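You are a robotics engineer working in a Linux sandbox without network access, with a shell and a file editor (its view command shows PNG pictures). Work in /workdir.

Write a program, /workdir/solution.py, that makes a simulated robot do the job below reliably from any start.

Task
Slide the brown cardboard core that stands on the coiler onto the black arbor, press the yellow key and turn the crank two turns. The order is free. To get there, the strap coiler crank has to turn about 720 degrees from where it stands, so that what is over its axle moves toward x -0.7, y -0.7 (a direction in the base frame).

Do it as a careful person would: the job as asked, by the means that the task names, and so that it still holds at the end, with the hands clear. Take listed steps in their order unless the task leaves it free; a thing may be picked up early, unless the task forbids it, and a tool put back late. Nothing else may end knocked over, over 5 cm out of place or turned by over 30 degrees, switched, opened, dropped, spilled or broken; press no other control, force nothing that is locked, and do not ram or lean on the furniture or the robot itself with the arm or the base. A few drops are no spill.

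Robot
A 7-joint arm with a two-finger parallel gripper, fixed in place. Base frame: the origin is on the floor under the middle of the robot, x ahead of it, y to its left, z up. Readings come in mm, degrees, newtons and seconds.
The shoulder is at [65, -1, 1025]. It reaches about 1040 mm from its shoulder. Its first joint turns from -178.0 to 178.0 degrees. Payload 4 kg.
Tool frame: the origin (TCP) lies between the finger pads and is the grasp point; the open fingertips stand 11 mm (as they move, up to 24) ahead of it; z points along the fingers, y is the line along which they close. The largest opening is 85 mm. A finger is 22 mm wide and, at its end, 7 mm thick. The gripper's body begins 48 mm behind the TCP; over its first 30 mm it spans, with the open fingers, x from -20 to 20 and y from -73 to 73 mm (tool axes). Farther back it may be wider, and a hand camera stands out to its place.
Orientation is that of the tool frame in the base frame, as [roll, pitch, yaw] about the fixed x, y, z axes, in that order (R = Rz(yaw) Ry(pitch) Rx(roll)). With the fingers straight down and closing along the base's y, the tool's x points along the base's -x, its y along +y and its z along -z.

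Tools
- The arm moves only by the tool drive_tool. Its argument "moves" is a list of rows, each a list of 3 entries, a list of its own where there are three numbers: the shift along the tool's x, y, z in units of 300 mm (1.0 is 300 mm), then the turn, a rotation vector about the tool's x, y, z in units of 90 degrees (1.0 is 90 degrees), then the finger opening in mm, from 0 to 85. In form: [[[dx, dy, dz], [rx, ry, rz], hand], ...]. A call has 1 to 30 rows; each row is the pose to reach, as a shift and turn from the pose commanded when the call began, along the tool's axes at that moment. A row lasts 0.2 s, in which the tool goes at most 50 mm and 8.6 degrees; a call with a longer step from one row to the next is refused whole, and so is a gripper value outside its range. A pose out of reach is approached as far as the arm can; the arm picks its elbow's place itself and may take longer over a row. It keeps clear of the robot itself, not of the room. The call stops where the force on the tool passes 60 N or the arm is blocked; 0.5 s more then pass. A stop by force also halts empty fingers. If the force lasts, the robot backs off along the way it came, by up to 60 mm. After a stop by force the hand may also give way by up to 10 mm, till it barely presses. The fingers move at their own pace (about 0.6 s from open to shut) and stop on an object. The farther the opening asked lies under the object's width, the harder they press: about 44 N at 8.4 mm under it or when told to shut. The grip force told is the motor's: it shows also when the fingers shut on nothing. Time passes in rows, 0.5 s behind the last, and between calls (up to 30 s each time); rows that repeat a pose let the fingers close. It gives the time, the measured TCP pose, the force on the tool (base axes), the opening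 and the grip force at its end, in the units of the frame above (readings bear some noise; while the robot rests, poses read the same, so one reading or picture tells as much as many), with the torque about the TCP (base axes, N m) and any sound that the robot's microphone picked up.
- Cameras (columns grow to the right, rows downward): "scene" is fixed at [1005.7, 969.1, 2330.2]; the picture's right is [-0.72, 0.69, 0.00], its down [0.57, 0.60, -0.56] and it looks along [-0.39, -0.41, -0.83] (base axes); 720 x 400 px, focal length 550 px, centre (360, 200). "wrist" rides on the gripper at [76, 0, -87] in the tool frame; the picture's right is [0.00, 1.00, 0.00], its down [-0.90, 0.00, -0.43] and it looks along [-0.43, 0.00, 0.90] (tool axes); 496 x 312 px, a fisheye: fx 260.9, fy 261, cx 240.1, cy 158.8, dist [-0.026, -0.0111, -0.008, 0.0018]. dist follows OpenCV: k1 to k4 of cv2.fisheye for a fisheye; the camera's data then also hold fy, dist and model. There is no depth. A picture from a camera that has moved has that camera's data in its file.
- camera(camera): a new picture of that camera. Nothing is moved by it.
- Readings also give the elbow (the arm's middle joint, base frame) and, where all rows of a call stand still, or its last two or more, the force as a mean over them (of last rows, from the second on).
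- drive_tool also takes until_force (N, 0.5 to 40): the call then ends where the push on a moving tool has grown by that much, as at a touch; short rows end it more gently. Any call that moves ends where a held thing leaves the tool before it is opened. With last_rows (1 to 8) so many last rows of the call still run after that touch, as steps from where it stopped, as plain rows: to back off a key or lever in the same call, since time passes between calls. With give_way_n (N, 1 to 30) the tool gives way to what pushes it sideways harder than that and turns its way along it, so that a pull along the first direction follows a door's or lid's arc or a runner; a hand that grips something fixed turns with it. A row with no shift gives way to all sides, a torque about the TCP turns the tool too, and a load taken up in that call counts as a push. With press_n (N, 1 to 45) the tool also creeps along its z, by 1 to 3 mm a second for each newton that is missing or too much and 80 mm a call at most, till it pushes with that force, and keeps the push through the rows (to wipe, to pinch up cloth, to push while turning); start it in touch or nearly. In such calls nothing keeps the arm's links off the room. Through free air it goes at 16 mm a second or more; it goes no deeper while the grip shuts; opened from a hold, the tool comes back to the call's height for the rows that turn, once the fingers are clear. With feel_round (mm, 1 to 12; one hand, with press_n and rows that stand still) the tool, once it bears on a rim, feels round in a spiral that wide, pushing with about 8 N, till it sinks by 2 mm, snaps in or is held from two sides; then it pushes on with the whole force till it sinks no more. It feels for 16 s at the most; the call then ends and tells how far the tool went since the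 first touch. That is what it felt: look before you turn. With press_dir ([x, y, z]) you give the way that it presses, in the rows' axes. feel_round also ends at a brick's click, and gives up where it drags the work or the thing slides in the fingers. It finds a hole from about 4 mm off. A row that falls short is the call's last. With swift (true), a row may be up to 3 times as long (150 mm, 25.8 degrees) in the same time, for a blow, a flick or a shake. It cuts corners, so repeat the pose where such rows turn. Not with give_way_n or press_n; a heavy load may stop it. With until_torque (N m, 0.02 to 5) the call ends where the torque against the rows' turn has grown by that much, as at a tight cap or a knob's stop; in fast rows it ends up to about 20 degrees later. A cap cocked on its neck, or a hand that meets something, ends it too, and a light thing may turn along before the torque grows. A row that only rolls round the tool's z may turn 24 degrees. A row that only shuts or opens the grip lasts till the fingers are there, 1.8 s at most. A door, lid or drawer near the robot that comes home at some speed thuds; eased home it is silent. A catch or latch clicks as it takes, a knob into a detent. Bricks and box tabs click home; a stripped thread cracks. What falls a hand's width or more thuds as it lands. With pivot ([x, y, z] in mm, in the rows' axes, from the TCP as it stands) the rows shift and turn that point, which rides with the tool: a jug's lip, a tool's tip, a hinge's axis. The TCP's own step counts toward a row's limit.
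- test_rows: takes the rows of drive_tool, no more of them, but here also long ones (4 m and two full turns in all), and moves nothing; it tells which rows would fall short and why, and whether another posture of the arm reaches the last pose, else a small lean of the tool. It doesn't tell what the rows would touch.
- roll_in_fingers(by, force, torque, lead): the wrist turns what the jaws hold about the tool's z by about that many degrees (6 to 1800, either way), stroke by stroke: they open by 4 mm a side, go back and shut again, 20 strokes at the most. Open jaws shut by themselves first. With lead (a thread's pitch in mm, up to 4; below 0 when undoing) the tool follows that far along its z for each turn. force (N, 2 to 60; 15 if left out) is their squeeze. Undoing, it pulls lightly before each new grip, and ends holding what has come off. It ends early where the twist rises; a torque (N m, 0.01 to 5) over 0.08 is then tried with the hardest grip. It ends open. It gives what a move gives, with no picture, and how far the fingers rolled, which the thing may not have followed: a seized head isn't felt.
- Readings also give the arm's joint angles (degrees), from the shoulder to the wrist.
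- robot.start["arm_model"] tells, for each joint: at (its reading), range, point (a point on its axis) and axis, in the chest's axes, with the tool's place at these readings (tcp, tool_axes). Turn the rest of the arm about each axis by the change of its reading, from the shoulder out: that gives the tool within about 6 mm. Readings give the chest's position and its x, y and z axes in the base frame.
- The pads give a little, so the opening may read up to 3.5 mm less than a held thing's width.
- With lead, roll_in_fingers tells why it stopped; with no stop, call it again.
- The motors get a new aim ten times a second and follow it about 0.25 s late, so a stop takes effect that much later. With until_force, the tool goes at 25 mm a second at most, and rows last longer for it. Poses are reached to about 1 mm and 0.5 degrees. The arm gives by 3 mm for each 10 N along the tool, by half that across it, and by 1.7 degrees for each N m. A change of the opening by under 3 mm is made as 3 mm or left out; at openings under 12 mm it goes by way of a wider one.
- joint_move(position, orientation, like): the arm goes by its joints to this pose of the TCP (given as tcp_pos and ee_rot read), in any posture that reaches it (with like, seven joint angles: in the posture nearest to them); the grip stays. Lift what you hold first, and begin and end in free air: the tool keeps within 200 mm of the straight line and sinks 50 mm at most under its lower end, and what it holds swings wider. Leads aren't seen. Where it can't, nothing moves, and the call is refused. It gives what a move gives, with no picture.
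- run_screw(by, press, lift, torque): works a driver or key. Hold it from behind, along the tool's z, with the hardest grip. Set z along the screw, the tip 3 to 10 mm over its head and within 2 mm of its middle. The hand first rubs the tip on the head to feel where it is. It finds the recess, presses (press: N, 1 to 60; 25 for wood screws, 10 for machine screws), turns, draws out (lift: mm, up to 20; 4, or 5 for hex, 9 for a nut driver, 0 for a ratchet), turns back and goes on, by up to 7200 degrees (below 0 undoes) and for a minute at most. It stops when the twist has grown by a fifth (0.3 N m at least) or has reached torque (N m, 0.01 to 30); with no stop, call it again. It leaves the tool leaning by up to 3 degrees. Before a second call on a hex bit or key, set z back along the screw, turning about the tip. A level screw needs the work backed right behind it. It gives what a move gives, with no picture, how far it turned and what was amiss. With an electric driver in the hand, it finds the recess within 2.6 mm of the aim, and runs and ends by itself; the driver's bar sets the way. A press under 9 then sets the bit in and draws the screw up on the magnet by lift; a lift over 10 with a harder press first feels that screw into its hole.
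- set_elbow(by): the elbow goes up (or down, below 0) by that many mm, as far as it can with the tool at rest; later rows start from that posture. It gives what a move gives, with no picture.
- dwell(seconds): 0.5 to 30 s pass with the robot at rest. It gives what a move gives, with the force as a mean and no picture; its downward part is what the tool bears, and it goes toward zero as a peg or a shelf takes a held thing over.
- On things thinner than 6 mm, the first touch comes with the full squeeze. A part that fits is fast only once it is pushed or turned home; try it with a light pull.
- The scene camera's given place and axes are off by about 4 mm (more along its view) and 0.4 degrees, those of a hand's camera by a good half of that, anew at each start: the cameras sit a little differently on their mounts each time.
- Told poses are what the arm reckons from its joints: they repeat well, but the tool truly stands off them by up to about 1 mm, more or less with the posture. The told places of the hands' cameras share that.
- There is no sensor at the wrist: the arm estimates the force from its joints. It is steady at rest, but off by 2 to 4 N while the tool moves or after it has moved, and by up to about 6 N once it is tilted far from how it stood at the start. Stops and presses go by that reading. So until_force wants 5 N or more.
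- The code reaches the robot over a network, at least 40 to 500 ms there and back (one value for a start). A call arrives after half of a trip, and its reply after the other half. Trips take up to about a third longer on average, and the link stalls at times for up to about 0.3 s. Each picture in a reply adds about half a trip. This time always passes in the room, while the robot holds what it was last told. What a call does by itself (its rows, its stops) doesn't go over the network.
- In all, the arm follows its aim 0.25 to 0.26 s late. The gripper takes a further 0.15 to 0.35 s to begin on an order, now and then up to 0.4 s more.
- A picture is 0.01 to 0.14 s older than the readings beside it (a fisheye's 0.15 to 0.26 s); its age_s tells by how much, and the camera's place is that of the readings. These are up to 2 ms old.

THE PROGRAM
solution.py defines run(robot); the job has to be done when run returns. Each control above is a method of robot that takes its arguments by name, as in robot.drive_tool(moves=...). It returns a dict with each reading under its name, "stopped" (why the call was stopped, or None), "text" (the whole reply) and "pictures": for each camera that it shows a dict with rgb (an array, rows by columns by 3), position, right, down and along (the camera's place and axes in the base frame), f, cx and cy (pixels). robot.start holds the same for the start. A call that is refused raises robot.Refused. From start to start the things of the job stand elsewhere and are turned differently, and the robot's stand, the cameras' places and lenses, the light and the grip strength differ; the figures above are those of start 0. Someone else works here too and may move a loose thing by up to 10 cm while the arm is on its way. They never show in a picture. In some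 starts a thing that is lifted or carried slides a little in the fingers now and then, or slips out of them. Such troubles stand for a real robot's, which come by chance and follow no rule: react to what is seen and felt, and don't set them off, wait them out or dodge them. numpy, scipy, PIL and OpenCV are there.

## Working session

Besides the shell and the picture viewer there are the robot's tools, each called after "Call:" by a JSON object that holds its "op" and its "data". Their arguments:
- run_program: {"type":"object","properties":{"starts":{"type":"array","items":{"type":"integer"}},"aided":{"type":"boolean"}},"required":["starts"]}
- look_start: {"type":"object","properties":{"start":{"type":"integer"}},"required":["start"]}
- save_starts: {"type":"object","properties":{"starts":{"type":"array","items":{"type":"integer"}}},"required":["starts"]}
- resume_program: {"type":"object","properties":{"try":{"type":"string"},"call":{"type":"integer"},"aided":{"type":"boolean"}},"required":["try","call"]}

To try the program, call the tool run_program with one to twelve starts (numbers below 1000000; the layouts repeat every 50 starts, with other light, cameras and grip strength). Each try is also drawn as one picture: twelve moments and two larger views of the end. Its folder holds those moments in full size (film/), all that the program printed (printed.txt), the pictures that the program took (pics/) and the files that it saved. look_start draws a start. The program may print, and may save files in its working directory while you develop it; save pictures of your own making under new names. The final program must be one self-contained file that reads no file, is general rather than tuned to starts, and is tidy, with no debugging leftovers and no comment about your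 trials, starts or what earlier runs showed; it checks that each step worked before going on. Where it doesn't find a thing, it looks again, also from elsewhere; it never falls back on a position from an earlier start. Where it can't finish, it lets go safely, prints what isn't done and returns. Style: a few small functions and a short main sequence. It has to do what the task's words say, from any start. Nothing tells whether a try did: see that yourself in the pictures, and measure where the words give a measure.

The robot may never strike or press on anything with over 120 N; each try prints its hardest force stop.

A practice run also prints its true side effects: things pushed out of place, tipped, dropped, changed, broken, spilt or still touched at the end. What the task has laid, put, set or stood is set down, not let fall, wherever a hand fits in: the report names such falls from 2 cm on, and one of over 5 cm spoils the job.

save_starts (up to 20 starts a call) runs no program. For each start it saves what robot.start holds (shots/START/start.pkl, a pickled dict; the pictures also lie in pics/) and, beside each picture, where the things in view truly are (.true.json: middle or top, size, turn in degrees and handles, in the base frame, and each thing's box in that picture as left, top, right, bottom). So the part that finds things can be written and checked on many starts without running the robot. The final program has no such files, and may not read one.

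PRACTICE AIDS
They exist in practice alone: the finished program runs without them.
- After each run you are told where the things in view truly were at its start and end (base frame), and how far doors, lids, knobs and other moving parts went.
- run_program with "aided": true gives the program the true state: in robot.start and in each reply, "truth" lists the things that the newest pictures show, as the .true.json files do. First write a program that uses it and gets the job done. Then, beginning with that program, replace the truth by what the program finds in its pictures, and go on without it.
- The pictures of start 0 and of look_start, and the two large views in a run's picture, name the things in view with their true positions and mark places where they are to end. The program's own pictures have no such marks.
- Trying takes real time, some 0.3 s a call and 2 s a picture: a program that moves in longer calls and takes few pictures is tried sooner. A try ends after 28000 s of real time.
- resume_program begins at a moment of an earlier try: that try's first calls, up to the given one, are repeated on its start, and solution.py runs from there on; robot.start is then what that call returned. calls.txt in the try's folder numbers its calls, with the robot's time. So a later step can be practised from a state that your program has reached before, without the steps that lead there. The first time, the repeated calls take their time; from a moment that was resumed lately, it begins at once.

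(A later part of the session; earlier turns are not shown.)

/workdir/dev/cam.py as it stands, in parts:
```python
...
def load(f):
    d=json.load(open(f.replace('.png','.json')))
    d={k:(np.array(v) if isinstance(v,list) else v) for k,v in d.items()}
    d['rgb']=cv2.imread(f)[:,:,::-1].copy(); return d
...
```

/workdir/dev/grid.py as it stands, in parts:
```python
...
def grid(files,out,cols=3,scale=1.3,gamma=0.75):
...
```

Call:
{"op": "run_program", "data": {"starts": [0,9,11,12,18,21,25,36,47,55], "aided": true}}

```text
start 0: the program ran to its end; ended at 67 s after 34 calls; force stops 0; side effects: none; picture: runs/013_start0/film.png
truly, at the start (base frame, mm): card core middle [532.0, 365.0, 935.0], turned 12.0 degrees; coiler arbor end top [318.0, 587.0, 857.0], turned -135.0 degrees; strap coiler zero key middle [434.0, 363.0, 825.0], slid to -0.0 (shut 0.0, open 5.0); strap coiler crank middle [681.0, 224.0, 792.0], turned to 0.0 degrees (shut 0.0, open 360.0); strap coiler arbor middle [362.0, 543.0, 840.0], turned to 0.0 degrees (shut 0.0, open 360.0)
truly, at the end (base frame, mm): card core middle [319.0, 587.0, 837.0], turned -135.0 degrees; coiler arbor end top [318.0, 587.0, 857.0], turned -135.0 degrees; strap coiler crank middle [681.0, 224.0, 792.0], turned to -0.0 degrees (shut 0.0, open 360.0)
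truly, parts that move: strap coiler zero key slides from 0 (shut) to 5 (open) mm: -0 at the start, -0 to 5 on the way, -0 at the end; strap coiler crank turns from 0 (shut) to 360 (open) degrees: 0 at the start, 0 to 0 on the way, -0 at the end; strap coiler arbor turns from 0 (shut) to 360 (open) degrees: 0 at the start, 0 to 0 on the way, -0 at the end; strap coiler roll turntable turns from 0 (shut) to 360 (open) degrees: -0 at the start, -0 to -0 on the way, -0 at the end
pre [ -6. 164.  95.] 0 12.0 [-53.   1.  63.] 85.3 0.1 [  7.  38.   6. 113.  85. -74. -30.]
lift [ -6. 164. 130.] 0 12.0 [-1.  1.  2.] 50.8 7.4 [ 12.  43.   4. 111.  78. -71. -27.]
ins0 [  3. 626.   0.] 90 -136.0 [0. 0. 2.] 50.8 7.4 [ 63.  62. -38. 104. -36. -62. -55.]
in [  1. 472.   0.] 90 -136.0 [0. 0. 2.] 50.8 7.7 [ 44.  59. -36. 121. -17. -63. -64.]
STOP ['force: [-3.8, -6.1, 3.6]', 'heard: click', "stopped in row 15: the force on the tool changed by as much as was asked; the commanded pose now lies on the row's line, as far along as the tool got"]
[-77.63455846 230.85399906 -14.86755626]

start 9: the program ran to its end; ended at 59 s after 34 calls; force stops 0; side effects: none; picture: runs/013_start9/film.png
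truly, at the start (base frame, mm): card core middle [408.0, 511.0, 935.0], turned -35.0 degrees; coiler arbor end top [318.0, 658.0, 857.0], turned -135.0 degrees; strap coiler zero key middle [433.0, 433.0, 825.0], slid to -0.0 (shut 0.0, open 5.0); strap coiler crank middle [681.0, 294.0, 792.0], turned to 0.0 degrees (shut 0.0, open 360.0); strap coiler arbor middle [362.0, 614.0, 840.0], turned to 0.0 degrees (shut 0.0, open 360.0)
truly, at the end (base frame, mm): card core middle [318.0, 658.0, 837.0], turned -135.0 degrees; coiler arbor end top [318.0, 658.0, 857.0], turned -135.0 degrees; strap coiler crank middle [681.0, 294.0, 792.0], turned to -0.0 degrees (shut 0.0, open 360.0)
truly, parts that move: strap coiler zero key slides from 0 (shut) to 5 (open) mm: -0 at the start, -0 to 5 on the way, -0 at the end; strap coiler crank turns from 0 (shut) to 360 (open) degrees: 0 at the start, 0 to 0 on the way, -0 at the end; strap coiler arbor turns from 0 (shut) to 360 (open) degrees: 0 at the start, 0 to 0 on the way, -0 at the end; strap coiler roll turntable turns from 0 (shut) to 360 (open) degrees: -0 at the start, -0 to -0 on the way, -0 at the end
pre [-40. 305.  95.] 0 -35.0 [-53.   1.  64.] 85.2 0.1 [ 28.  33.  -4. 127.  56. -62. -16.]
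lift [-40. 306. 131.] 0 -36.0 [-1. -1.  3.] 50.4 7.8 [ 32.  40.  -5. 122.  50. -60. -12.]
ins0 [  1. 627.  -1.] 90 -135.0 [-1.  0.  2.] 50.4 7.7 [ 68.  64. -34.  89. -42. -52. -49.]
in [  0. 472.   0.] 90 -135.0 [-1. -1.  3.] 50.4 7.3 [ 50.  60. -34. 108. -23. -54. -60.]
STOP ['force: [1.2, -4.3, 2.5]', 'heard: click', "stopped in row 15: the force on the tool changed by as much as was asked; the commanded pose now lies on the row's line, as far along as the tool got"]
[-77.57139836 232.47279409 -14.66755626]

start 11: the program ran to its end; ended at 63 s after 34 calls; force stops 0; side effects: none; picture: runs/013_start11/film.png
truly, at the start (base frame, mm): card core middle [649.0, 387.0, 935.0], turned 67.0 degrees; coiler arbor end top [354.0, 622.0, 857.0], turned -135.0 degrees; strap coiler zero key middle [469.0, 398.0, 825.0], slid to -0.0 (shut 0.0, open 5.0); strap coiler crank middle [717.0, 259.0, 792.0], turned to 0.0 degrees (shut 0.0, open 360.0)
truly, at the end (base frame, mm): card core middle [353.0, 622.0, 837.0], turned 45.0 degrees; coiler arbor end top [354.0, 622.0, 857.0], turned -135.0 degrees; strap coiler zero key middle [469.0, 398.0, 825.0], slid to -0.0 (shut 0.0, open 5.0); strap coiler crank middle [717.0, 259.0, 792.0], turned to -0.0 degrees (shut 0.0, open 360.0)
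truly, parts that move: strap coiler zero key slides from 0 (shut) to 5 (open) mm: -0 at the start, -0 to 5 on the way, -0 at the end; strap coiler crank turns from 0 (shut) to 360 (open) degrees: 0 at the start, 0 to 0 on the way, -0 at the end; strap coiler arbor turns from 0 (shut) to 360 (open) degrees: 0 at the start, 0 to 0 on the way, -0 at the end; strap coiler roll turntable turns from 0 (shut) to 360 (open) degrees: -0 at the start, -0 to -0 on the way, -0 at the end
pre [43. 97. 95.] 0 67.0 [-53.   1.  65.] 85.2 0.2 [ 11.  48.  11.  88.  86. -75. -47.]
lift [ 43.  99. 128.] 1 68.0 [-2. -1.  5.] 50.8 7.7 [ 14.  52.   8.  86.  82. -71. -45.]
ins0 [  2. 627.  -5.] 89 43.0 [-2.  1.  4.] 50.8 7.7 [ 66.  61. -29.  97. -36. -51. -58.]
in [ -1. 472.   0.] 89 43.0 [-2.  1.  5.] 50.8 7.2 [ 46.  57. -30. 113. -16. -53. -67.]
STOP ['force: [-3.3, -5.2, 2.6]', 'heard: click', "stopped in row 14: the force on the tool changed by as much as was asked; the commanded pose now lies on the row's line, as far along as the tool got"]
[-76.7935809  233.04603009 -13.86755626]

start 12: the program ran to its end; ended at 64 s after 34 calls; force stops 0; side effects: none; picture: runs/013_start12/film.png
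truly, at the start (base frame, mm): card core middle [391.0, 479.0, 935.0], turned -7.0 degrees; coiler arbor end top [283.0, 622.0, 857.0], turned -135.0 degrees; strap coiler zero key middle [398.0, 398.0, 825.0], slid to -0.0 (shut 0.0, open 5.0); strap coiler crank middle [646.0, 259.0, 792.0], turned to 0.0 degrees (shut 0.0, open 360.0); strap coiler arbor middle [327.0, 579.0, 840.0], turned to 0.0 degrees (shut 0.0, open 360.0)
truly, at the end (base frame, mm): card core middle [283.0, 623.0, 837.0], turned -135.0 degrees; coiler arbor end top [283.0, 622.0, 857.0], turned -135.0 degrees; strap coiler zero key middle [398.0, 398.0, 825.0], slid to -0.0 (shut 0.0, open 5.0); strap coiler crank middle [646.0, 259.0, 792.0], turned to -0.0 degrees (shut 0.0, open 360.0)
truly, parts that move: strap coiler zero key slides from 0 (shut) to 5 (open) mm: -0 at the start, -0 to 5 on the way, -0 at the end; strap coiler crank turns from 0 (shut) to 360 (open) degrees: 0 at the start, 0 to 0 on the way, -0 at the end; strap coiler arbor turns from 0 (shut) to 360 (open) degrees: 0 at the start, 0 to 0 on the way, -0 at the end; strap coiler roll turntable turns from 0 (shut) to 360 (open) degrees: -0 at the start, -0 to -0 on the way, -0 at the end
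pre [-25. 294.  95.] 0 -7.0 [-52.   1.  65.] 85.3 0.2 [ 23.  31.  -5. 133.  58. -64. -13.]
lift [-26. 295. 131.] 1 -6.0 [ 0. -0.  3.] 50.8 10.8 [ 28.  38.  -6. 128.  51. -63.  -9.]
ins0 [ -1. 627.  -2.] 90 -135.0 [-1.  1.  2.] 50.8 10.7 [ 68.  64. -38.  97. -41. -61. -51.]
in [  1. 472.   0.] 90 -135.0 [-1. -1.  2.] 50.8 10.2 [ 50.  59. -38. 117. -24. -62. -60.]
STOP ['force: [-6.1, -4.4, 2.7]', 'heard: click', "stopped in row 14: the force on the tool changed by as much as was asked; the commanded pose now lies on the row's line, as far along as the tool got"]
[-78.05882253 233.60416494 -13.06755626]

start 18: the program ran to its end; ended at 60 s after 34 calls; force stops 0; side effects: none; picture: runs/013_start18/film.png
truly, at the start (base frame, mm): card core middle [538.0, 500.0, 935.0], turned -143.0 degrees; coiler arbor end top [389.0, 658.0, 857.0], turned -135.0 degrees; strap coiler zero key middle [504.0, 433.0, 825.0], slid to -0.0 (shut 0.0, open 5.0); strap coiler crank middle [752.0, 294.0, 792.0], turned to 0.0 degrees (shut 0.0, open 360.0)
truly, at the end (base frame, mm): card core middle [389.0, 657.0, 837.0], turned -135.0 degrees; coiler arbor end top [389.0, 658.0, 857.0], turned -135.0 degrees; strap coiler zero key middle [504.0, 433.0, 825.0], slid to -0.0 (shut 0.0, open 5.0); strap coiler crank middle [752.0, 294.0, 792.0], turned to -0.0 degrees (shut 0.0, open 360.0)
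truly, parts that move: strap coiler zero key slides from 0 (shut) to 5 (open) mm: -0 at the start, -0 to 4.9 on the way, -0 at the end; strap coiler crank turns from 0 (shut) to 360 (open) degrees: 0 at the start, 0 to 0 on the way, -0 at the end; strap coiler arbor turns from 0 (shut) to 360 (open) degrees: 0 at the start, 0 to 0 on the way, -0 at the end; strap coiler roll turntable turns from 0 (shut) to 360 (open) degrees: -0 at the start, -0 to -0 on the way, -0 at the end
pre [ -6. 255.  95.] 0 -143.0 [-53.   1.  64.] 85.1 0.1 [  7.  43. -20. 105.  77. -49. -30.]
lift [ -7. 257. 130.] 0 -143.0 [-1. -1.  3.] 50.3 6.0 [ 12.  49. -22. 101.  72. -46. -25.]
ins0 [ -1. 628.   0.] 90 -134.0 [-1. -0.  3.] 50.3 6.2 [ 57.  67. -42.  88. -36. -50. -42.]
in [  0. 472.   0.] 90 -134.0 [-2. -1.  3.] 50.3 6.6 [ 37.  64. -43. 103. -19. -48. -49.]
STOP ['force: [-1.3, -4.7, -0.5]', 'heard: click', "stopped in row 15: the force on the tool changed by as much as was asked; the commanded pose now lies on the row's line, as far along as the tool got"]
[-77.50823825 233.54100483 -13.76755626]

start 21: the program ran to its end; ended at 70 s after 34 calls; force stops 0; side effects: none; picture: runs/013_start21/film.png
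truly, at the start (base frame, mm): card core middle [617.0, 374.0, 935.0], turned -37.0 degrees; coiler arbor end top [354.0, 693.0, 857.0], turned -135.0 degrees; strap coiler zero key middle [469.0, 469.0, 825.0], slid to -0.0 (shut 0.0, open 5.0); strap coiler crank middle [717.0, 330.0, 792.0], turned to 0.0 degrees (shut 0.0, open 360.0)
truly, at the end (base frame, mm): card core middle [354.0, 693.0, 837.0], turned -135.0 degrees; coiler arbor end top [354.0, 693.0, 857.0], turned -135.0 degrees; strap coiler zero key middle [469.0, 469.0, 825.0], slid to -0.0 (shut 0.0, open 5.0); strap coiler crank middle [717.0, 330.0, 792.0], turned to -0.0 degrees (shut 0.0, open 360.0)
truly, parts that move: strap coiler zero key slides from 0 (shut) to 5 (open) mm: -0 at the start, -0 to 5 on the way, -0 at the end; strap coiler crank turns from 0 (shut) to 360 (open) degrees: 0 at the start, 0 to 0 on the way, -0 at the end; strap coiler arbor turns from 0 (shut) to 360 (open) degrees: 0 at the start, 0 to 0 on the way, -0 at the end; strap coiler roll turntable turns from 0 (shut) to 360 (open) degrees: -0 at the start, -0 to -0 on the way, -0 at the end
pre [-39.  60.  95.] 0 -37.0 [-53.   1.  65.] 85.3 0.1 [ 10.  45.   9.  96.  86. -76. -42.]
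lift [-40.  61. 130.] 0 -37.0 [-1. -1.  2.] 50.4 6.1 [ 14.  49.   8.  94.  81. -71. -39.]
ins0 [  2. 628.   0.] 90 -135.0 [-1.  0.  3.] 50.4 6.3 [ 71.  64. -24.  80. -44. -42. -50.]
in [  0. 472.   0.] 90 -135.0 [-1.  0.  3.] 50.4 6.3 [ 52.  59. -28. 100. -22. -45. -63.]
STOP ['force: [-0.4, -5.0, 2.6]', 'heard: click', "stopped in row 14: the force on the tool changed by as much as was asked; the commanded pose now lies on the row's line, as far along as the tool got"]
[-77.79108096 231.62426595 -15.06755626]

start 25: the program ran to its end; ended at 68 s after 34 calls; force stops 0; side effects: none; picture: runs/013_start25/film.png
truly, at the start (base frame, mm): card core middle [665.0, 416.0, 935.0], turned 122.0 degrees; coiler arbor end top [354.0, 693.0, 857.0], turned -135.0 degrees; strap coiler zero key middle [469.0, 469.0, 825.0], slid to -0.0 (shut 0.0, open 5.0); strap coiler crank middle [717.0, 330.0, 792.0], turned to 0.0 degrees (shut 0.0, open 360.0)
truly, at the end (base frame, mm): card core middle [353.0, 693.0, 837.0], turned 45.0 degrees; coiler arbor end top [354.0, 693.0, 857.0], turned -135.0 degrees; strap coiler zero key middle [469.0, 469.0, 825.0], slid to -0.0 (shut 0.0, open 5.0); strap coiler crank middle [717.0, 330.0, 792.0], turned to -0.0 degrees (shut 0.0, open 360.0)
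truly, parts that move: strap coiler zero key slides from 0 (shut) to 5 (open) mm: -0 at the start, -0 to 5 on the way, -0 at the end; strap coiler crank turns from 0 (shut) to 360 (open) degrees: 0 at the start, 0 to 0 on the way, -0 at the end; strap coiler arbor turns from 0 (shut) to 360 (open) degrees: 0 at the start, 0 to 0 on the way, -0 at the end; strap coiler roll turntable turns from 0 (shut) to 360 (open) degrees: -0 at the start, -0 to -0 on the way, -0 at the end
pre [24. 56. 95.] 0 122.0 [-53.   1.  65.] 85.1 0.0 [ 13.  50.   9.  84.  85. -72. -49.]
lift [ 25.  57. 128.] 1 122.0 [-2.  1.  4.] 50.8 5.2 [ 16.  54.   8.  80.  82. -69. -48.]
ins0 [  7. 641.  -5.] 90 44.0 [-12.   0.  14.] 50.8 7.0 [ 72.  64. -23.  81. -44. -41. -52.]
in [  0. 472.   0.] 90 44.0 [-12.  -0.  14.] 50.8 6.9 [ 51.  58. -27. 102. -20. -45. -65.]
STOP ['force: [-2.9, -5.9, 0.5]', 'heard: click', "stopped in row 14: the force on the tool changed by as much as was asked; the commanded pose now lies on the row's line, as far along as the tool got"]
[-77.79108096 232.61421545 -14.66755626]

start 36: the program ran to its end; ended at 71 s after 34 calls; force stops 0; side effects: none; picture: runs/013_start36/film.png
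truly, at the start (base frame, mm): card core middle [726.0, -74.0, 935.0], turned 159.0 degrees; coiler arbor end top [690.0, 290.0, 857.0], turned 180.0 degrees; strap coiler zero key middle [613.0, 50.0, 825.0], slid to -0.0 (shut 0.0, open 5.0); strap coiler crank middle [690.0, -224.0, 792.0], turned to 0.0 degrees (shut 0.0, open 360.0)
truly, at the end (base frame, mm): card core middle [690.0, 290.0, 837.0], turned 0.0 degrees; coiler arbor end top [690.0, 290.0, 857.0], turned 180.0 degrees; strap coiler zero key middle [613.0, 50.0, 825.0], slid to -0.0 (shut 0.0, open 5.0); strap coiler crank middle [690.0, -224.0, 792.0], turned to -0.0 degrees (shut 0.0, open 360.0)
truly, parts that move: strap coiler zero key slides from 0 (shut) to 5 (open) mm: -0 at the start, -0 to 4.9 on the way, -0 at the end; strap coiler crank turns from 0 (shut) to 360 (open) degrees: 0 at the start, 0 to 0 on the way, -0 at the end; strap coiler arbor turns from 0 (shut) to 360 (open) degrees: 0 at the start, 0 to 0 on the way, -0 at the end; strap coiler roll turntable turns from 0 (shut) to 360 (open) degrees: -0 at the start, -0 to -0 on the way, -0 at the end
pre [ 36. 108.  95.] 0 159.0 [-53.   1.  64.] 85.2 0.1 [-41.  43.  -8. 101.  86. -62. -37.]
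lift [ 36. 108. 128.] 1 159.0 [-2.  0.  3.] 50.8 8.2 [-36.  48.  -9.  98.  81. -58. -34.]
ins0 [  2. 629.   0.] 90 175.0 [-3.  1.  4.] 50.8 7.7 [ 20.  67. -44.  91. -41. -59. -43.]
in [ -0. 472.   0.] 90 175.0 [-3.  1.  4.] 50.8 7.4 [  2.  62. -43. 111. -25. -60. -53.]
STOP ['force: [-10.4, -1.6, 3.2]', 'heard: click', "stopped in row 14: the force on the tool changed by as much as was asked; the commanded pose now lies on the row's line, as far along as the tool got"]
[-77.82358013 232.36604444 -14.76755626]

start 47: the program crashed; ended at 11 s after 4 calls; force stops 0; side effects: none; picture: runs/013_start47/film.png
truly, at the start (base frame, mm): card core middle [733.0, 15.0, 935.0], turned 173.0 degrees; coiler arbor end top [690.0, 190.0, 857.0], turned 180.0 degrees; strap coiler zero key middle [613.0, -50.0, 825.0], slid to -0.0 (shut 0.0, open 5.0)
truly, at the end (base frame, mm): card core middle [733.0, 15.0, 935.0], turned 173.0 degrees; coiler arbor end top [690.0, 190.0, 857.0], turned 180.0 degrees; strap coiler zero key middle [613.0, -50.0, 825.0], slid to -0.0 (shut 0.0, open 5.0); strap coiler crank middle [690.0, -324.0, 792.0], turned to 0.0 degrees (shut 0.0, open 360.0); strap coiler arbor middle [690.0, 128.0, 840.0], turned to 0.0 degrees (shut 0.0, open 360.0); tape roll middle [940.0, -120.0, 877.0], turned 0.0 degrees; strap coiler roll turntable middle [940.0, -120.0, 852.0], turned to -0.0 degrees (shut 0.0, open 360.0)
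truly, parts that move: strap coiler zero key slides from 0 (shut) to 5 (open) mm: -0 at the start, -0 to -0 on the way, -0 at the end; strap coiler arbor turns from 0 (shut) to 360 (open) degrees: 0 at the start, 0 to 0 on the way, 0 at the end; strap coiler roll turntable turns from 0 (shut) to 360 (open) degrees: -0 at the start, -0 to -0 on the way, -0 at the end; strap coiler crank turns from 0 (shut) to 360 (open) degrees: 0 at the start, 0 to 0 on the way, 0 at the end
Traceback (most recent call last):
  File "solution.py", line 63, in run
    jump(core+[0,0,160]-R[:,2]*30,R,[30,0,110,60,-50,-20])
    ~~~~^^^^^^^^^^^^^^^^^^^^^^^^^^^^^^^^^^^^^^^^^^^^^^^^^^
  File "solution.py", line 59, in jump
    A.last=robot.joint_move(position=list(p),orientation=list(Rot.from_matrix(R).as_euler('xyz',degrees=True)),like=[az]+like); A.sync()
           ~~~~~~~~~~~~~~~~^^^^^^^^^^^^^^^^^^^^^^^^^^^^^^^^^^^^^^^^^^^^^^^^^^^^^^^^^^^^^^^^^^^^^^^^^^^^^^^^^^^^^^^^^^^^^^^^^^^
Refused: it found no way there; nothing moved

start 55: the program ran to its end; ended at 68 s after 34 calls; force stops 0; side effects: none; picture: runs/013_start55/film.png
truly, at the start (base frame, mm): card core middle [418.0, 590.0, 935.0], turned -172.0 degrees; coiler arbor end top [318.0, 728.0, 857.0], turned -135.0 degrees; strap coiler zero key middle [434.0, 504.0, 825.0], slid to -0.0 (shut 0.0, open 5.0); strap coiler crank middle [681.0, 365.0, 792.0], turned to 0.0 degrees (shut 0.0, open 360.0)
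truly, at the end (base frame, mm): card core middle [318.0, 729.0, 837.0], turned 45.0 degrees; coiler arbor end top [318.0, 728.0, 857.0], turned -135.0 degrees; strap coiler zero key middle [434.0, 504.0, 825.0], slid to -0.0 (shut 0.0, open 5.0); strap coiler crank middle [681.0, 365.0, 792.0], turned to -0.0 degrees (shut 0.0, open 360.0)
truly, parts that move: strap coiler zero key slides from 0 (shut) to 5 (open) mm: -0 at the start, -0 to 5 on the way, -0 at the end; strap coiler crank turns from 0 (shut) to 360 (open) degrees: 0 at the start, 0 to 0 on the way, -0 at the end; strap coiler arbor turns from 0 (shut) to 360 (open) degrees: 0 at the start, 0 to 0 on the way, -0 at the end; strap coiler roll turntable turns from 0 (shut) to 360 (open) degrees: -0 at the start, -0 to -0 on the way, -0 at the end
pre [-27. 304.  95.] 0 -172.0 [-52.   0.  64.] 85.2 0.1 [ 31.  37. -12. 117.  48. -51. -15.]
lift [-27. 304. 130.] 0 -172.0 [-1. -0.  2.] 50.8 9.4 [ 36.  44. -12. 111.  44. -50. -12.]
ins0 [  2. 626.  -1.] 90 47.0 [-0. -1.  3.] 50.8 8.8 [ 73.  69. -32.  72. -49. -45. -38.]
in [  0. 473.   1.] 90 47.0 [-1.  0.  3.] 50.8 8.8 [ 55.  62. -34.  94. -30. -47. -53.]
STOP ['force: [-7.5, -8.7, -1.2]', 'heard: click', "stopped in row 15: the force on the tool changed by as much as was asked; the commanded pose now lies on the row's line, as far along as the tool got"]
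[-77.36681689 231.12174064 -16.26755626]
```

```bash
cd /workdir; ls; ls dev runs; cat dev/base.py; cat dev/collect.py; cat dev/cam.py; cat dev/grid.py
```

```text
dev
mont.py
pics
runs
shots
solution.py
start0
tbl.py
dev:
base.py
cam.py
collect.py
grid.py
kin.py
m1.py
m2.py
posture.py
reach.py

runs:
002_start1
005_start0
006_start0
007_start0
008_start0
008_start14
009_start5
010_start0
010_start11
010_start12
010_start14
010_start18
010_start2
010_start21
010_start25
010_start36
010_start4
010_start47
010_start9
011_start2
012_start14
012_start4
013_start0
013_start11
013_start12
013_start18
013_start21
013_start25
013_start36
013_start47
013_start55
013_start9
import numpy as np, pickle
from scipy.spatial.transform import Rotation as Rot
UP=np.array([0,0,1.])
def unit(v): v=np.asarray(v,float); return v/np.linalg.norm(v)
def frame(z,x):
    z=unit(z); x=unit(np.asarray(x,float)-z*np.dot(x,z)); return np.column_stack([x,np.cross(z,x),z])
class Arm:
    def __init__(s,robot):
        s.r=robot; s.last=robot.start; s.sync(); s.w=85
    def meas(s): return np.array(s.last['tcp_pos']),Rot.from_euler('xyz',s.last['ee_rot'],degrees=True).as_matrix()
    def sync(s): s.p,s.R=s.meas()
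    def send(s,poses,**kw):
        for k in range(0,len(poses),30):
            ch=poses[k:k+30]
            rows=[[list(s.R.T@(p-s.p)/300),list(Rot.from_matrix(s.R.T@R).as_rotvec(degrees=True)/90),float(s.w)] for p,R in ch]
            s.last=s.r.drive_tool(moves=rows,**kw)
            d=[np.linalg.norm(p-310*R[:,2]-[60,0,1025]) for p,R in ch]
            if min(d)<280 or max(d)>700: print('REACH',round(min(d)),round(max(d)))
            if s.last['stopped'] or 'out of reach' in s.last['text']:
                print('STOP',[l for l in s.last['text'].split('\n') if l.startswith(('stopped','out of','heard','force'))]); s.sync(); return False
            s.p,s.R=ch[-1]
        return True
    def line(s,p,R=None,step=40,turn=8,p0=None,R0=None):
        p0=s.p if p0 is None else p0; R0=s.R if R0 is None else R0
        R=R0 if R is None else R; p=np.asarray(p,float)
        rv=Rot.from_matrix(R0.T@R).as_rotvec()
        n=int(max(1,np.ceil(np.linalg.norm(p-p0)/step),np.ceil(np.degrees(np.linalg.norm(rv))/turn)))
        return [(p0+(p-p0)*k/n,R0@Rot.from_rotvec(rv*k/n).as_matrix()) for k in range(1,n+1)]
    def go(s,p,R=None,step=40,turn=8,hold=1,**kw):
        L=s.line(p,R,step,turn); return s.send(L+[L[-1]]*hold,**kw)
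    def grip(s,w,n=4):
        s.w=w; return s.send([(s.p,s.R)]*n)
    def show(s,tag=''):
        l=s.last; p,R=s.meas()
        print(tag,'t',l['t'],'err',np.round(p-s.p,1),round(np.degrees(Rot.from_matrix(s.R.T@R).magnitude()),1),'F',l['force'],'M',l['moment'],'w',l['gripper_width'],l['grip_force'],'q',l['joint angles'])
def truth(r):
    t=r['truth']
    if isinstance(t,dict): t=t.get('things',t)
    return {x['name']:x for x in t}
def machine(r):
    T=truth(r); e=T['coiler arbor end']; yaw=np.radians(e['yaw']+180)
    Rm=Rot.from_euler('z',yaw).as_matrix()
    return np.array(e['top'])-Rm@[0,472,17],Rm
def pitched(Rm,deg,az=0,roll=0):
    c,s_=np.cos(np.radians(deg)),np.sin(np.radians(deg))
    return Rm@Rot.from_euler('z',az,degrees=True).as_matrix()@frame([c,0,-s_],[s_,0,c])@Rot.from_euler('z',roll,degrees=True).as_matrix()
import numpy as np, pickle
from scipy.spatial.transform import Rotation as Rot
UP=np.array([0,0,1.])
def unit(v): v=np.asarray(v,float); return v/np.linalg.norm(v)
def frame(z,x):
    z=unit(z); x=unit(np.asarray(x,float)-z*np.dot(x,z)); return np.column_stack([x,np.cross(z,x),z])
class Arm:
    def __init__(s,robot):
        s.r=robot; s.last=robot.start; s.sync(); s.w=85
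    def meas(s): return np.array(s.last['tcp_pos']),Rot.from_euler('xyz',s.last['ee_rot'],degrees=True).as_matrix()
    def sync(s): s.p,s.R=s.meas()
    def send(s,poses,**kw):
        for k in range(0,len(poses),30):
            ch=poses[k:k+30]
            rows=[[list(s.R.T@(p-s.p)/300),list(Rot.from_matrix(s.R.T@R).as_rotvec(degrees=True)/90),float(s.w)] for p,R in ch]
            s.last=s.r.drive_tool(moves=rows,**kw)
            d=[np.linalg.norm(p-310*R[:,2]-[60,0,1025]) for p,R in ch]
            if min(d)<280 or max(d)>700: print('REACH',round(min(d)),round(max(d)))
            if s.last['stopped'] or 'out of reach' in s.last['text']:
                print('STOP',[l for l in s.last['text'].split('\n') if l.startswith(('stopped','out of','heard','force'))]); s.sync(); return False
            s.p,s.R=ch[-1]
        return True
    def line(s,p,R=None,step=40,turn=8,p0=None,R0=None):
        p0=s.p if p0 is None else p0; R0=s.R if R0 is None else R0
        R=R0 if R is None else R; p=np.asarray(p,float)
        rv=Rot.from_matrix(R0.T@R).as_rotvec()
        n=int(max(1,np.ceil(np.linalg.norm(p-p0)/step),np.ceil(np.degrees(np.linalg.norm(rv))/turn)))
        return [(p0+(p-p0)*k/n,R0@Rot.from_rotvec(rv*k/n).as_matrix()) for k in range(1,n+1)]
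    def go(s,p,R=None,step=40,turn=8,hold=1,**kw):
        L=s.line(p,R,step,turn); return s.send(L+[L[-1]]*hold,**kw)
    def grip(s,w,n=4):
        s.w=w; return s.send([(s.p,s.R)]*n)
    def show(s,tag=''):
        l=s.last; p,R=s.meas()
        print(tag,'t',l['t'],'err',np.round(p-s.p,1),round(np.degrees(Rot.from_matrix(s.R.T@R).magnitude()),1),'F',l['force'],'M',l['moment'],'w',l['gripper_width'],l['grip_force'],'q',l['joint angles'])
def truth(r):
    t=r['truth']
    if isinstance(t,dict): t=t.get('things',t)
    return {x['name']:x for x in t}
def machine(r):
    T=truth(r); e=T['coiler arbor end']; yaw=np.radians(e['yaw']+180)
    Rm=Rot.from_euler('z',yaw).as_matrix()
    return np.array(e['top'])-Rm@[0,472,17],Rm
def pitched(Rm,deg,az=0,roll=0):
    c,s_=np.cos(np.radians(deg)),np.sin(np.radians(deg))
    return Rm@Rot.from_euler('z',az,degrees=True).as_matrix()@frame([c,0,-s_],[s_,0,c])@Rot.from_euler('z',roll,degrees=True).as_matrix()
def run(robot):
    A=Arm(robot); O,Rm=machine(robot.start); W=lambda *v:O+Rm@np.array(v,float)
    o=Rm.T@O; O=Rm@[round((o[0]-640)/50)*50+640,round((o[1]+282)/50)*50-282,840]
    log=[]
    def pic(tag,cam='wrist'):
        r=robot.camera(camera=cam); T=truth(r)
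        log.append((tag,dict(r),dict(A.last))); pickle.dump((O,Rm,dict(robot.start),log),open('log.pkl','wb'))
        c=T.get('card core')
        if c and tag in('pre','lift','ins0','in'): print(tag,np.round(Rm.T@(c['centre']-O)),c['tilt'],c['yaw'],np.round(A.meas()[1].T@(c['centre']-A.meas()[0])),A.last['gripper_width'],A.last['grip_force'],np.round(A.last['joint angles']))
        return T
    def jump(p,R,like):
        w=p-310*R[:,2]; az=np.degrees(np.arctan2(w[1],w[0]-60))
        A.last=robot.joint_move(position=list(p),orientation=list(Rot.from_matrix(R).as_euler('xyz',degrees=True)),like=[az]+like); A.sync()
    jump(W(-100,220,260),pitched(Rm,65),[10,0,90,0,50,0]); A.go(A.p,hold=1)
    core=np.array(pic('over')['card core']['centre'])
    R=pitched(Rm,15,35)
    jump(core+[0,0,160]-R[:,2]*30,R,[30,0,110,60,-50,-20])
    for k in range(3):
        A.go(core+[0,0,55]-R[:,2]*50,R); old=core; core=np.array(pic('pre')['card core']['centre'])
        if np.linalg.norm(core-old)<10: break
    A.go(core+[0,0,1]-R[:,2]*2,R,step=15,until_force=8)
    A.grip(48,1); pic('grip')
    A.go(A.p+[0,0,35],step=20); pic('lift')
    ph=np.radians(15); e=np.radians(28)
    d=Rm@[np.cos(e),0,-np.sin(e)]; a=Rm[:,1]
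    Ri=frame(d*np.cos(ph)+a*np.sin(ph),-a); y=Ri[:,1]
    A.go(W(-20,420,140),R,hold=0); A.go(W(-50,625,60),Ri,hold=0)
    A.go(W(0,625,0),Ri); T=pic('ins0')
    if 'card core' in T and A.last['gripper_width']>49:
        A.go(A.p+W(0,596,0)-T['card core']['centre'],Ri); T=pic('ins')
        A.go(A.p+W(0,578,0)-T['card core']['centre'],Ri,step=10,until_force=6); T=pic('enter')
        if A.go(A.p+W(0,472,0)-T['card core']['centre'],Ri,step=10,until_force=8):
            T=pic('in')
            A.grip(85,1)
        A.go(A.p-d*90*(A.w==85),step=25); pic('back')
    if A.w!=85: return
    A.go(W(-80,450,230),Ri,hold=0)
    jump(W(-140,40,230),pitched(Rm,45,30,90),[30,0,100,-80,50,50])
    Rk=pitched(Rm,10,40,90)
    tip=Rk@[11,0,24]; 
    A.w=0
    A.go(W(-170,60,60),pitched(Rm,25,40,90),hold=0)
    A.go(W(-83-30,232,-15)-tip,Rk); pic('prekey')
    A.go(W(-83+22,232,-15)-tip,Rk,step=4,until_force=35); print(Rm.T@(A.meas()[0]+tip-O))
    A.go(W(-83-30,232,-15)-tip,Rk,hold=0)
    A.go(W(-170,60,60),pitched(Rm,25,40,90),hold=0); A.w=85
    G=lambda phi:pitched(Rm,phi,0,90)@Rot.from_euler('y',-5,degrees=True).as_matrix()
    R=G(45)
    A.go(W(0,-110,0)-140*R[:,2],R); pic('crank')
import numpy as np,json,cv2
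from scipy.spatial.transform import Rotation as Rot
def load(f):
    d=json.load(open(f.replace('.png','.json')))
    d={k:(np.array(v) if isinstance(v,list) else v) for k,v in d.items()}
    d['rgb']=cv2.imread(f)[:,:,::-1].copy(); return d
def project(c,P):
    Q=(np.asarray(P,float)-c['position'])@np.column_stack([c['right'],c['down'],c['along']])
    if 'dist' not in c: return Q[...,:2]/Q[...,2:]*c['f']+[c['cx'],c['cy']]
    r=np.hypot(Q[...,0],Q[...,1])+1e-9; th=np.arctan2(r,Q[...,2]); k=c['dist']; t2=th*th
    d=th*(1+t2*(k[0]+t2*(k[1]+t2*(k[2]+t2*k[3]))))/r
    return np.stack([c['cx']+c['f']*d*Q[...,0],c['cy']+c['fy']*d*Q[...,1]],-1)
def ortho(c,O,Rm,org,u,v,ur,vr,s=3,gamma=.7):
    U,V=np.meshgrid(np.arange(ur[0],ur[1],1/s),np.arange(vr[0],vr[1],1/s))
    P=O+(np.array(org)+U[...,None]*np.array(u)+V[...,None]*np.array(v))@Rm.T
    uv=project(c,P).astype(np.float32)
    im=cv2.remap(c['rgb'][:,:,::-1],uv[...,0],uv[...,1],cv2.INTER_CUBIC); im=(255*(im/255.)**gamma).astype(np.uint8)
    ov=im.copy()
    for x in range(int(np.ceil(ur[0]/10))*10,ur[1],10):
        X=int((x-ur[0])*s); cv2.line(ov,(X,0),(X,im.shape[0]),(0,255,0) if x%50==0 else (255,255,0),1)
    for y in range(int(np.ceil(vr[0]/10))*10,vr[1],10):
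        Y=int((y-vr[0])*s); cv2.line(ov,(0,Y),(im.shape[1],Y),(0,255,0) if y%50==0 else (255,255,0),1)
    im=cv2.addWeighted(im,.8,ov,.2,0)
    for x in range(int(np.ceil(ur[0]/50))*50,ur[1],50): cv2.putText(im,str(x),(int((x-ur[0])*s)+2,12),0,.45,(0,255,255),1)
    for y in range(int(np.ceil(vr[0]/50))*50,vr[1],50): cv2.putText(im,str(y),(2,int((y-vr[0])*s)-2),0,.45,(0,255,255),1)
    return im
import sys,glob,numpy as np,cv2,os
def grid(files,out,cols=3,scale=1.3,gamma=0.75):
    ims=[]
    for f in files:
        im=cv2.imread(f) if isinstance(f,str) else f
        im=cv2.resize(im,None,fx=scale,fy=scale,interpolation=cv2.INTER_CUBIC)
        im=(255*(im/255.)**gamma).astype(np.uint8)
        if isinstance(f,str): cv2.putText(im,'/'.join(f.split('/')[-3::2]),(5,16),0,0.5,(0,255,255),1)
        ims.append(im)
    h=max(i.shape[0] for i in ims);w=max(i.shape[1] for i in ims)
    ims=[np.pad(i,((0,h-i.shape[0]),(0,w-i.shape[1]),(0,0))) for i in ims]
    while len(ims)%cols: ims.append(ims[0]*0)
    cv2.imwrite(out,np.vstack([np.hstack(ims[k:k+cols]) for k in range(0,len(ims),cols)]))
if __name__=='__main__':
    grid(sys.argv[4:],sys.argv[1],int(sys.argv[2]),float(sys.argv[3]))
```

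```bash
cd /workdir; cat > dev/data.py <<'E'
import pickle,glob,numpy as np
def logs():
    out={}
    for f in sorted(glob.glob('runs/01[23]_start*/log.pkl'),key=lambda s:int(s.split('start')[1].split('/')[0])):
        out[int(f.split('start')[1].split('/')[0])]=pickle.load(open(f,'rb'))
    return out
def pics(tag):
    for s,(O,Rm,st,log) in logs().items():
        for t,r,l in log:
            if t==tag: yield s,O,Rm,r['pictures']['wrist'],r,l
E
python3 - <<'E'
import sys; sys.path.insert(0,'dev')
from data import *; from grid import grid
for tag in ['over','pre','ins0','ins','back','prekey','crank']:
    grid([p['rgb'][:,:,::-1].copy() for s,O,Rm,p,r,l in pics(tag)][:12],f'pics/t_{tag}.png',3,1.3)
E
nproc; python3 -c "import cv2,scipy,numpy;print(cv2.__version__,scipy.__version__,numpy.__version__)"
```

```text
2
4.12.0 1.16.1 2.3.5
```

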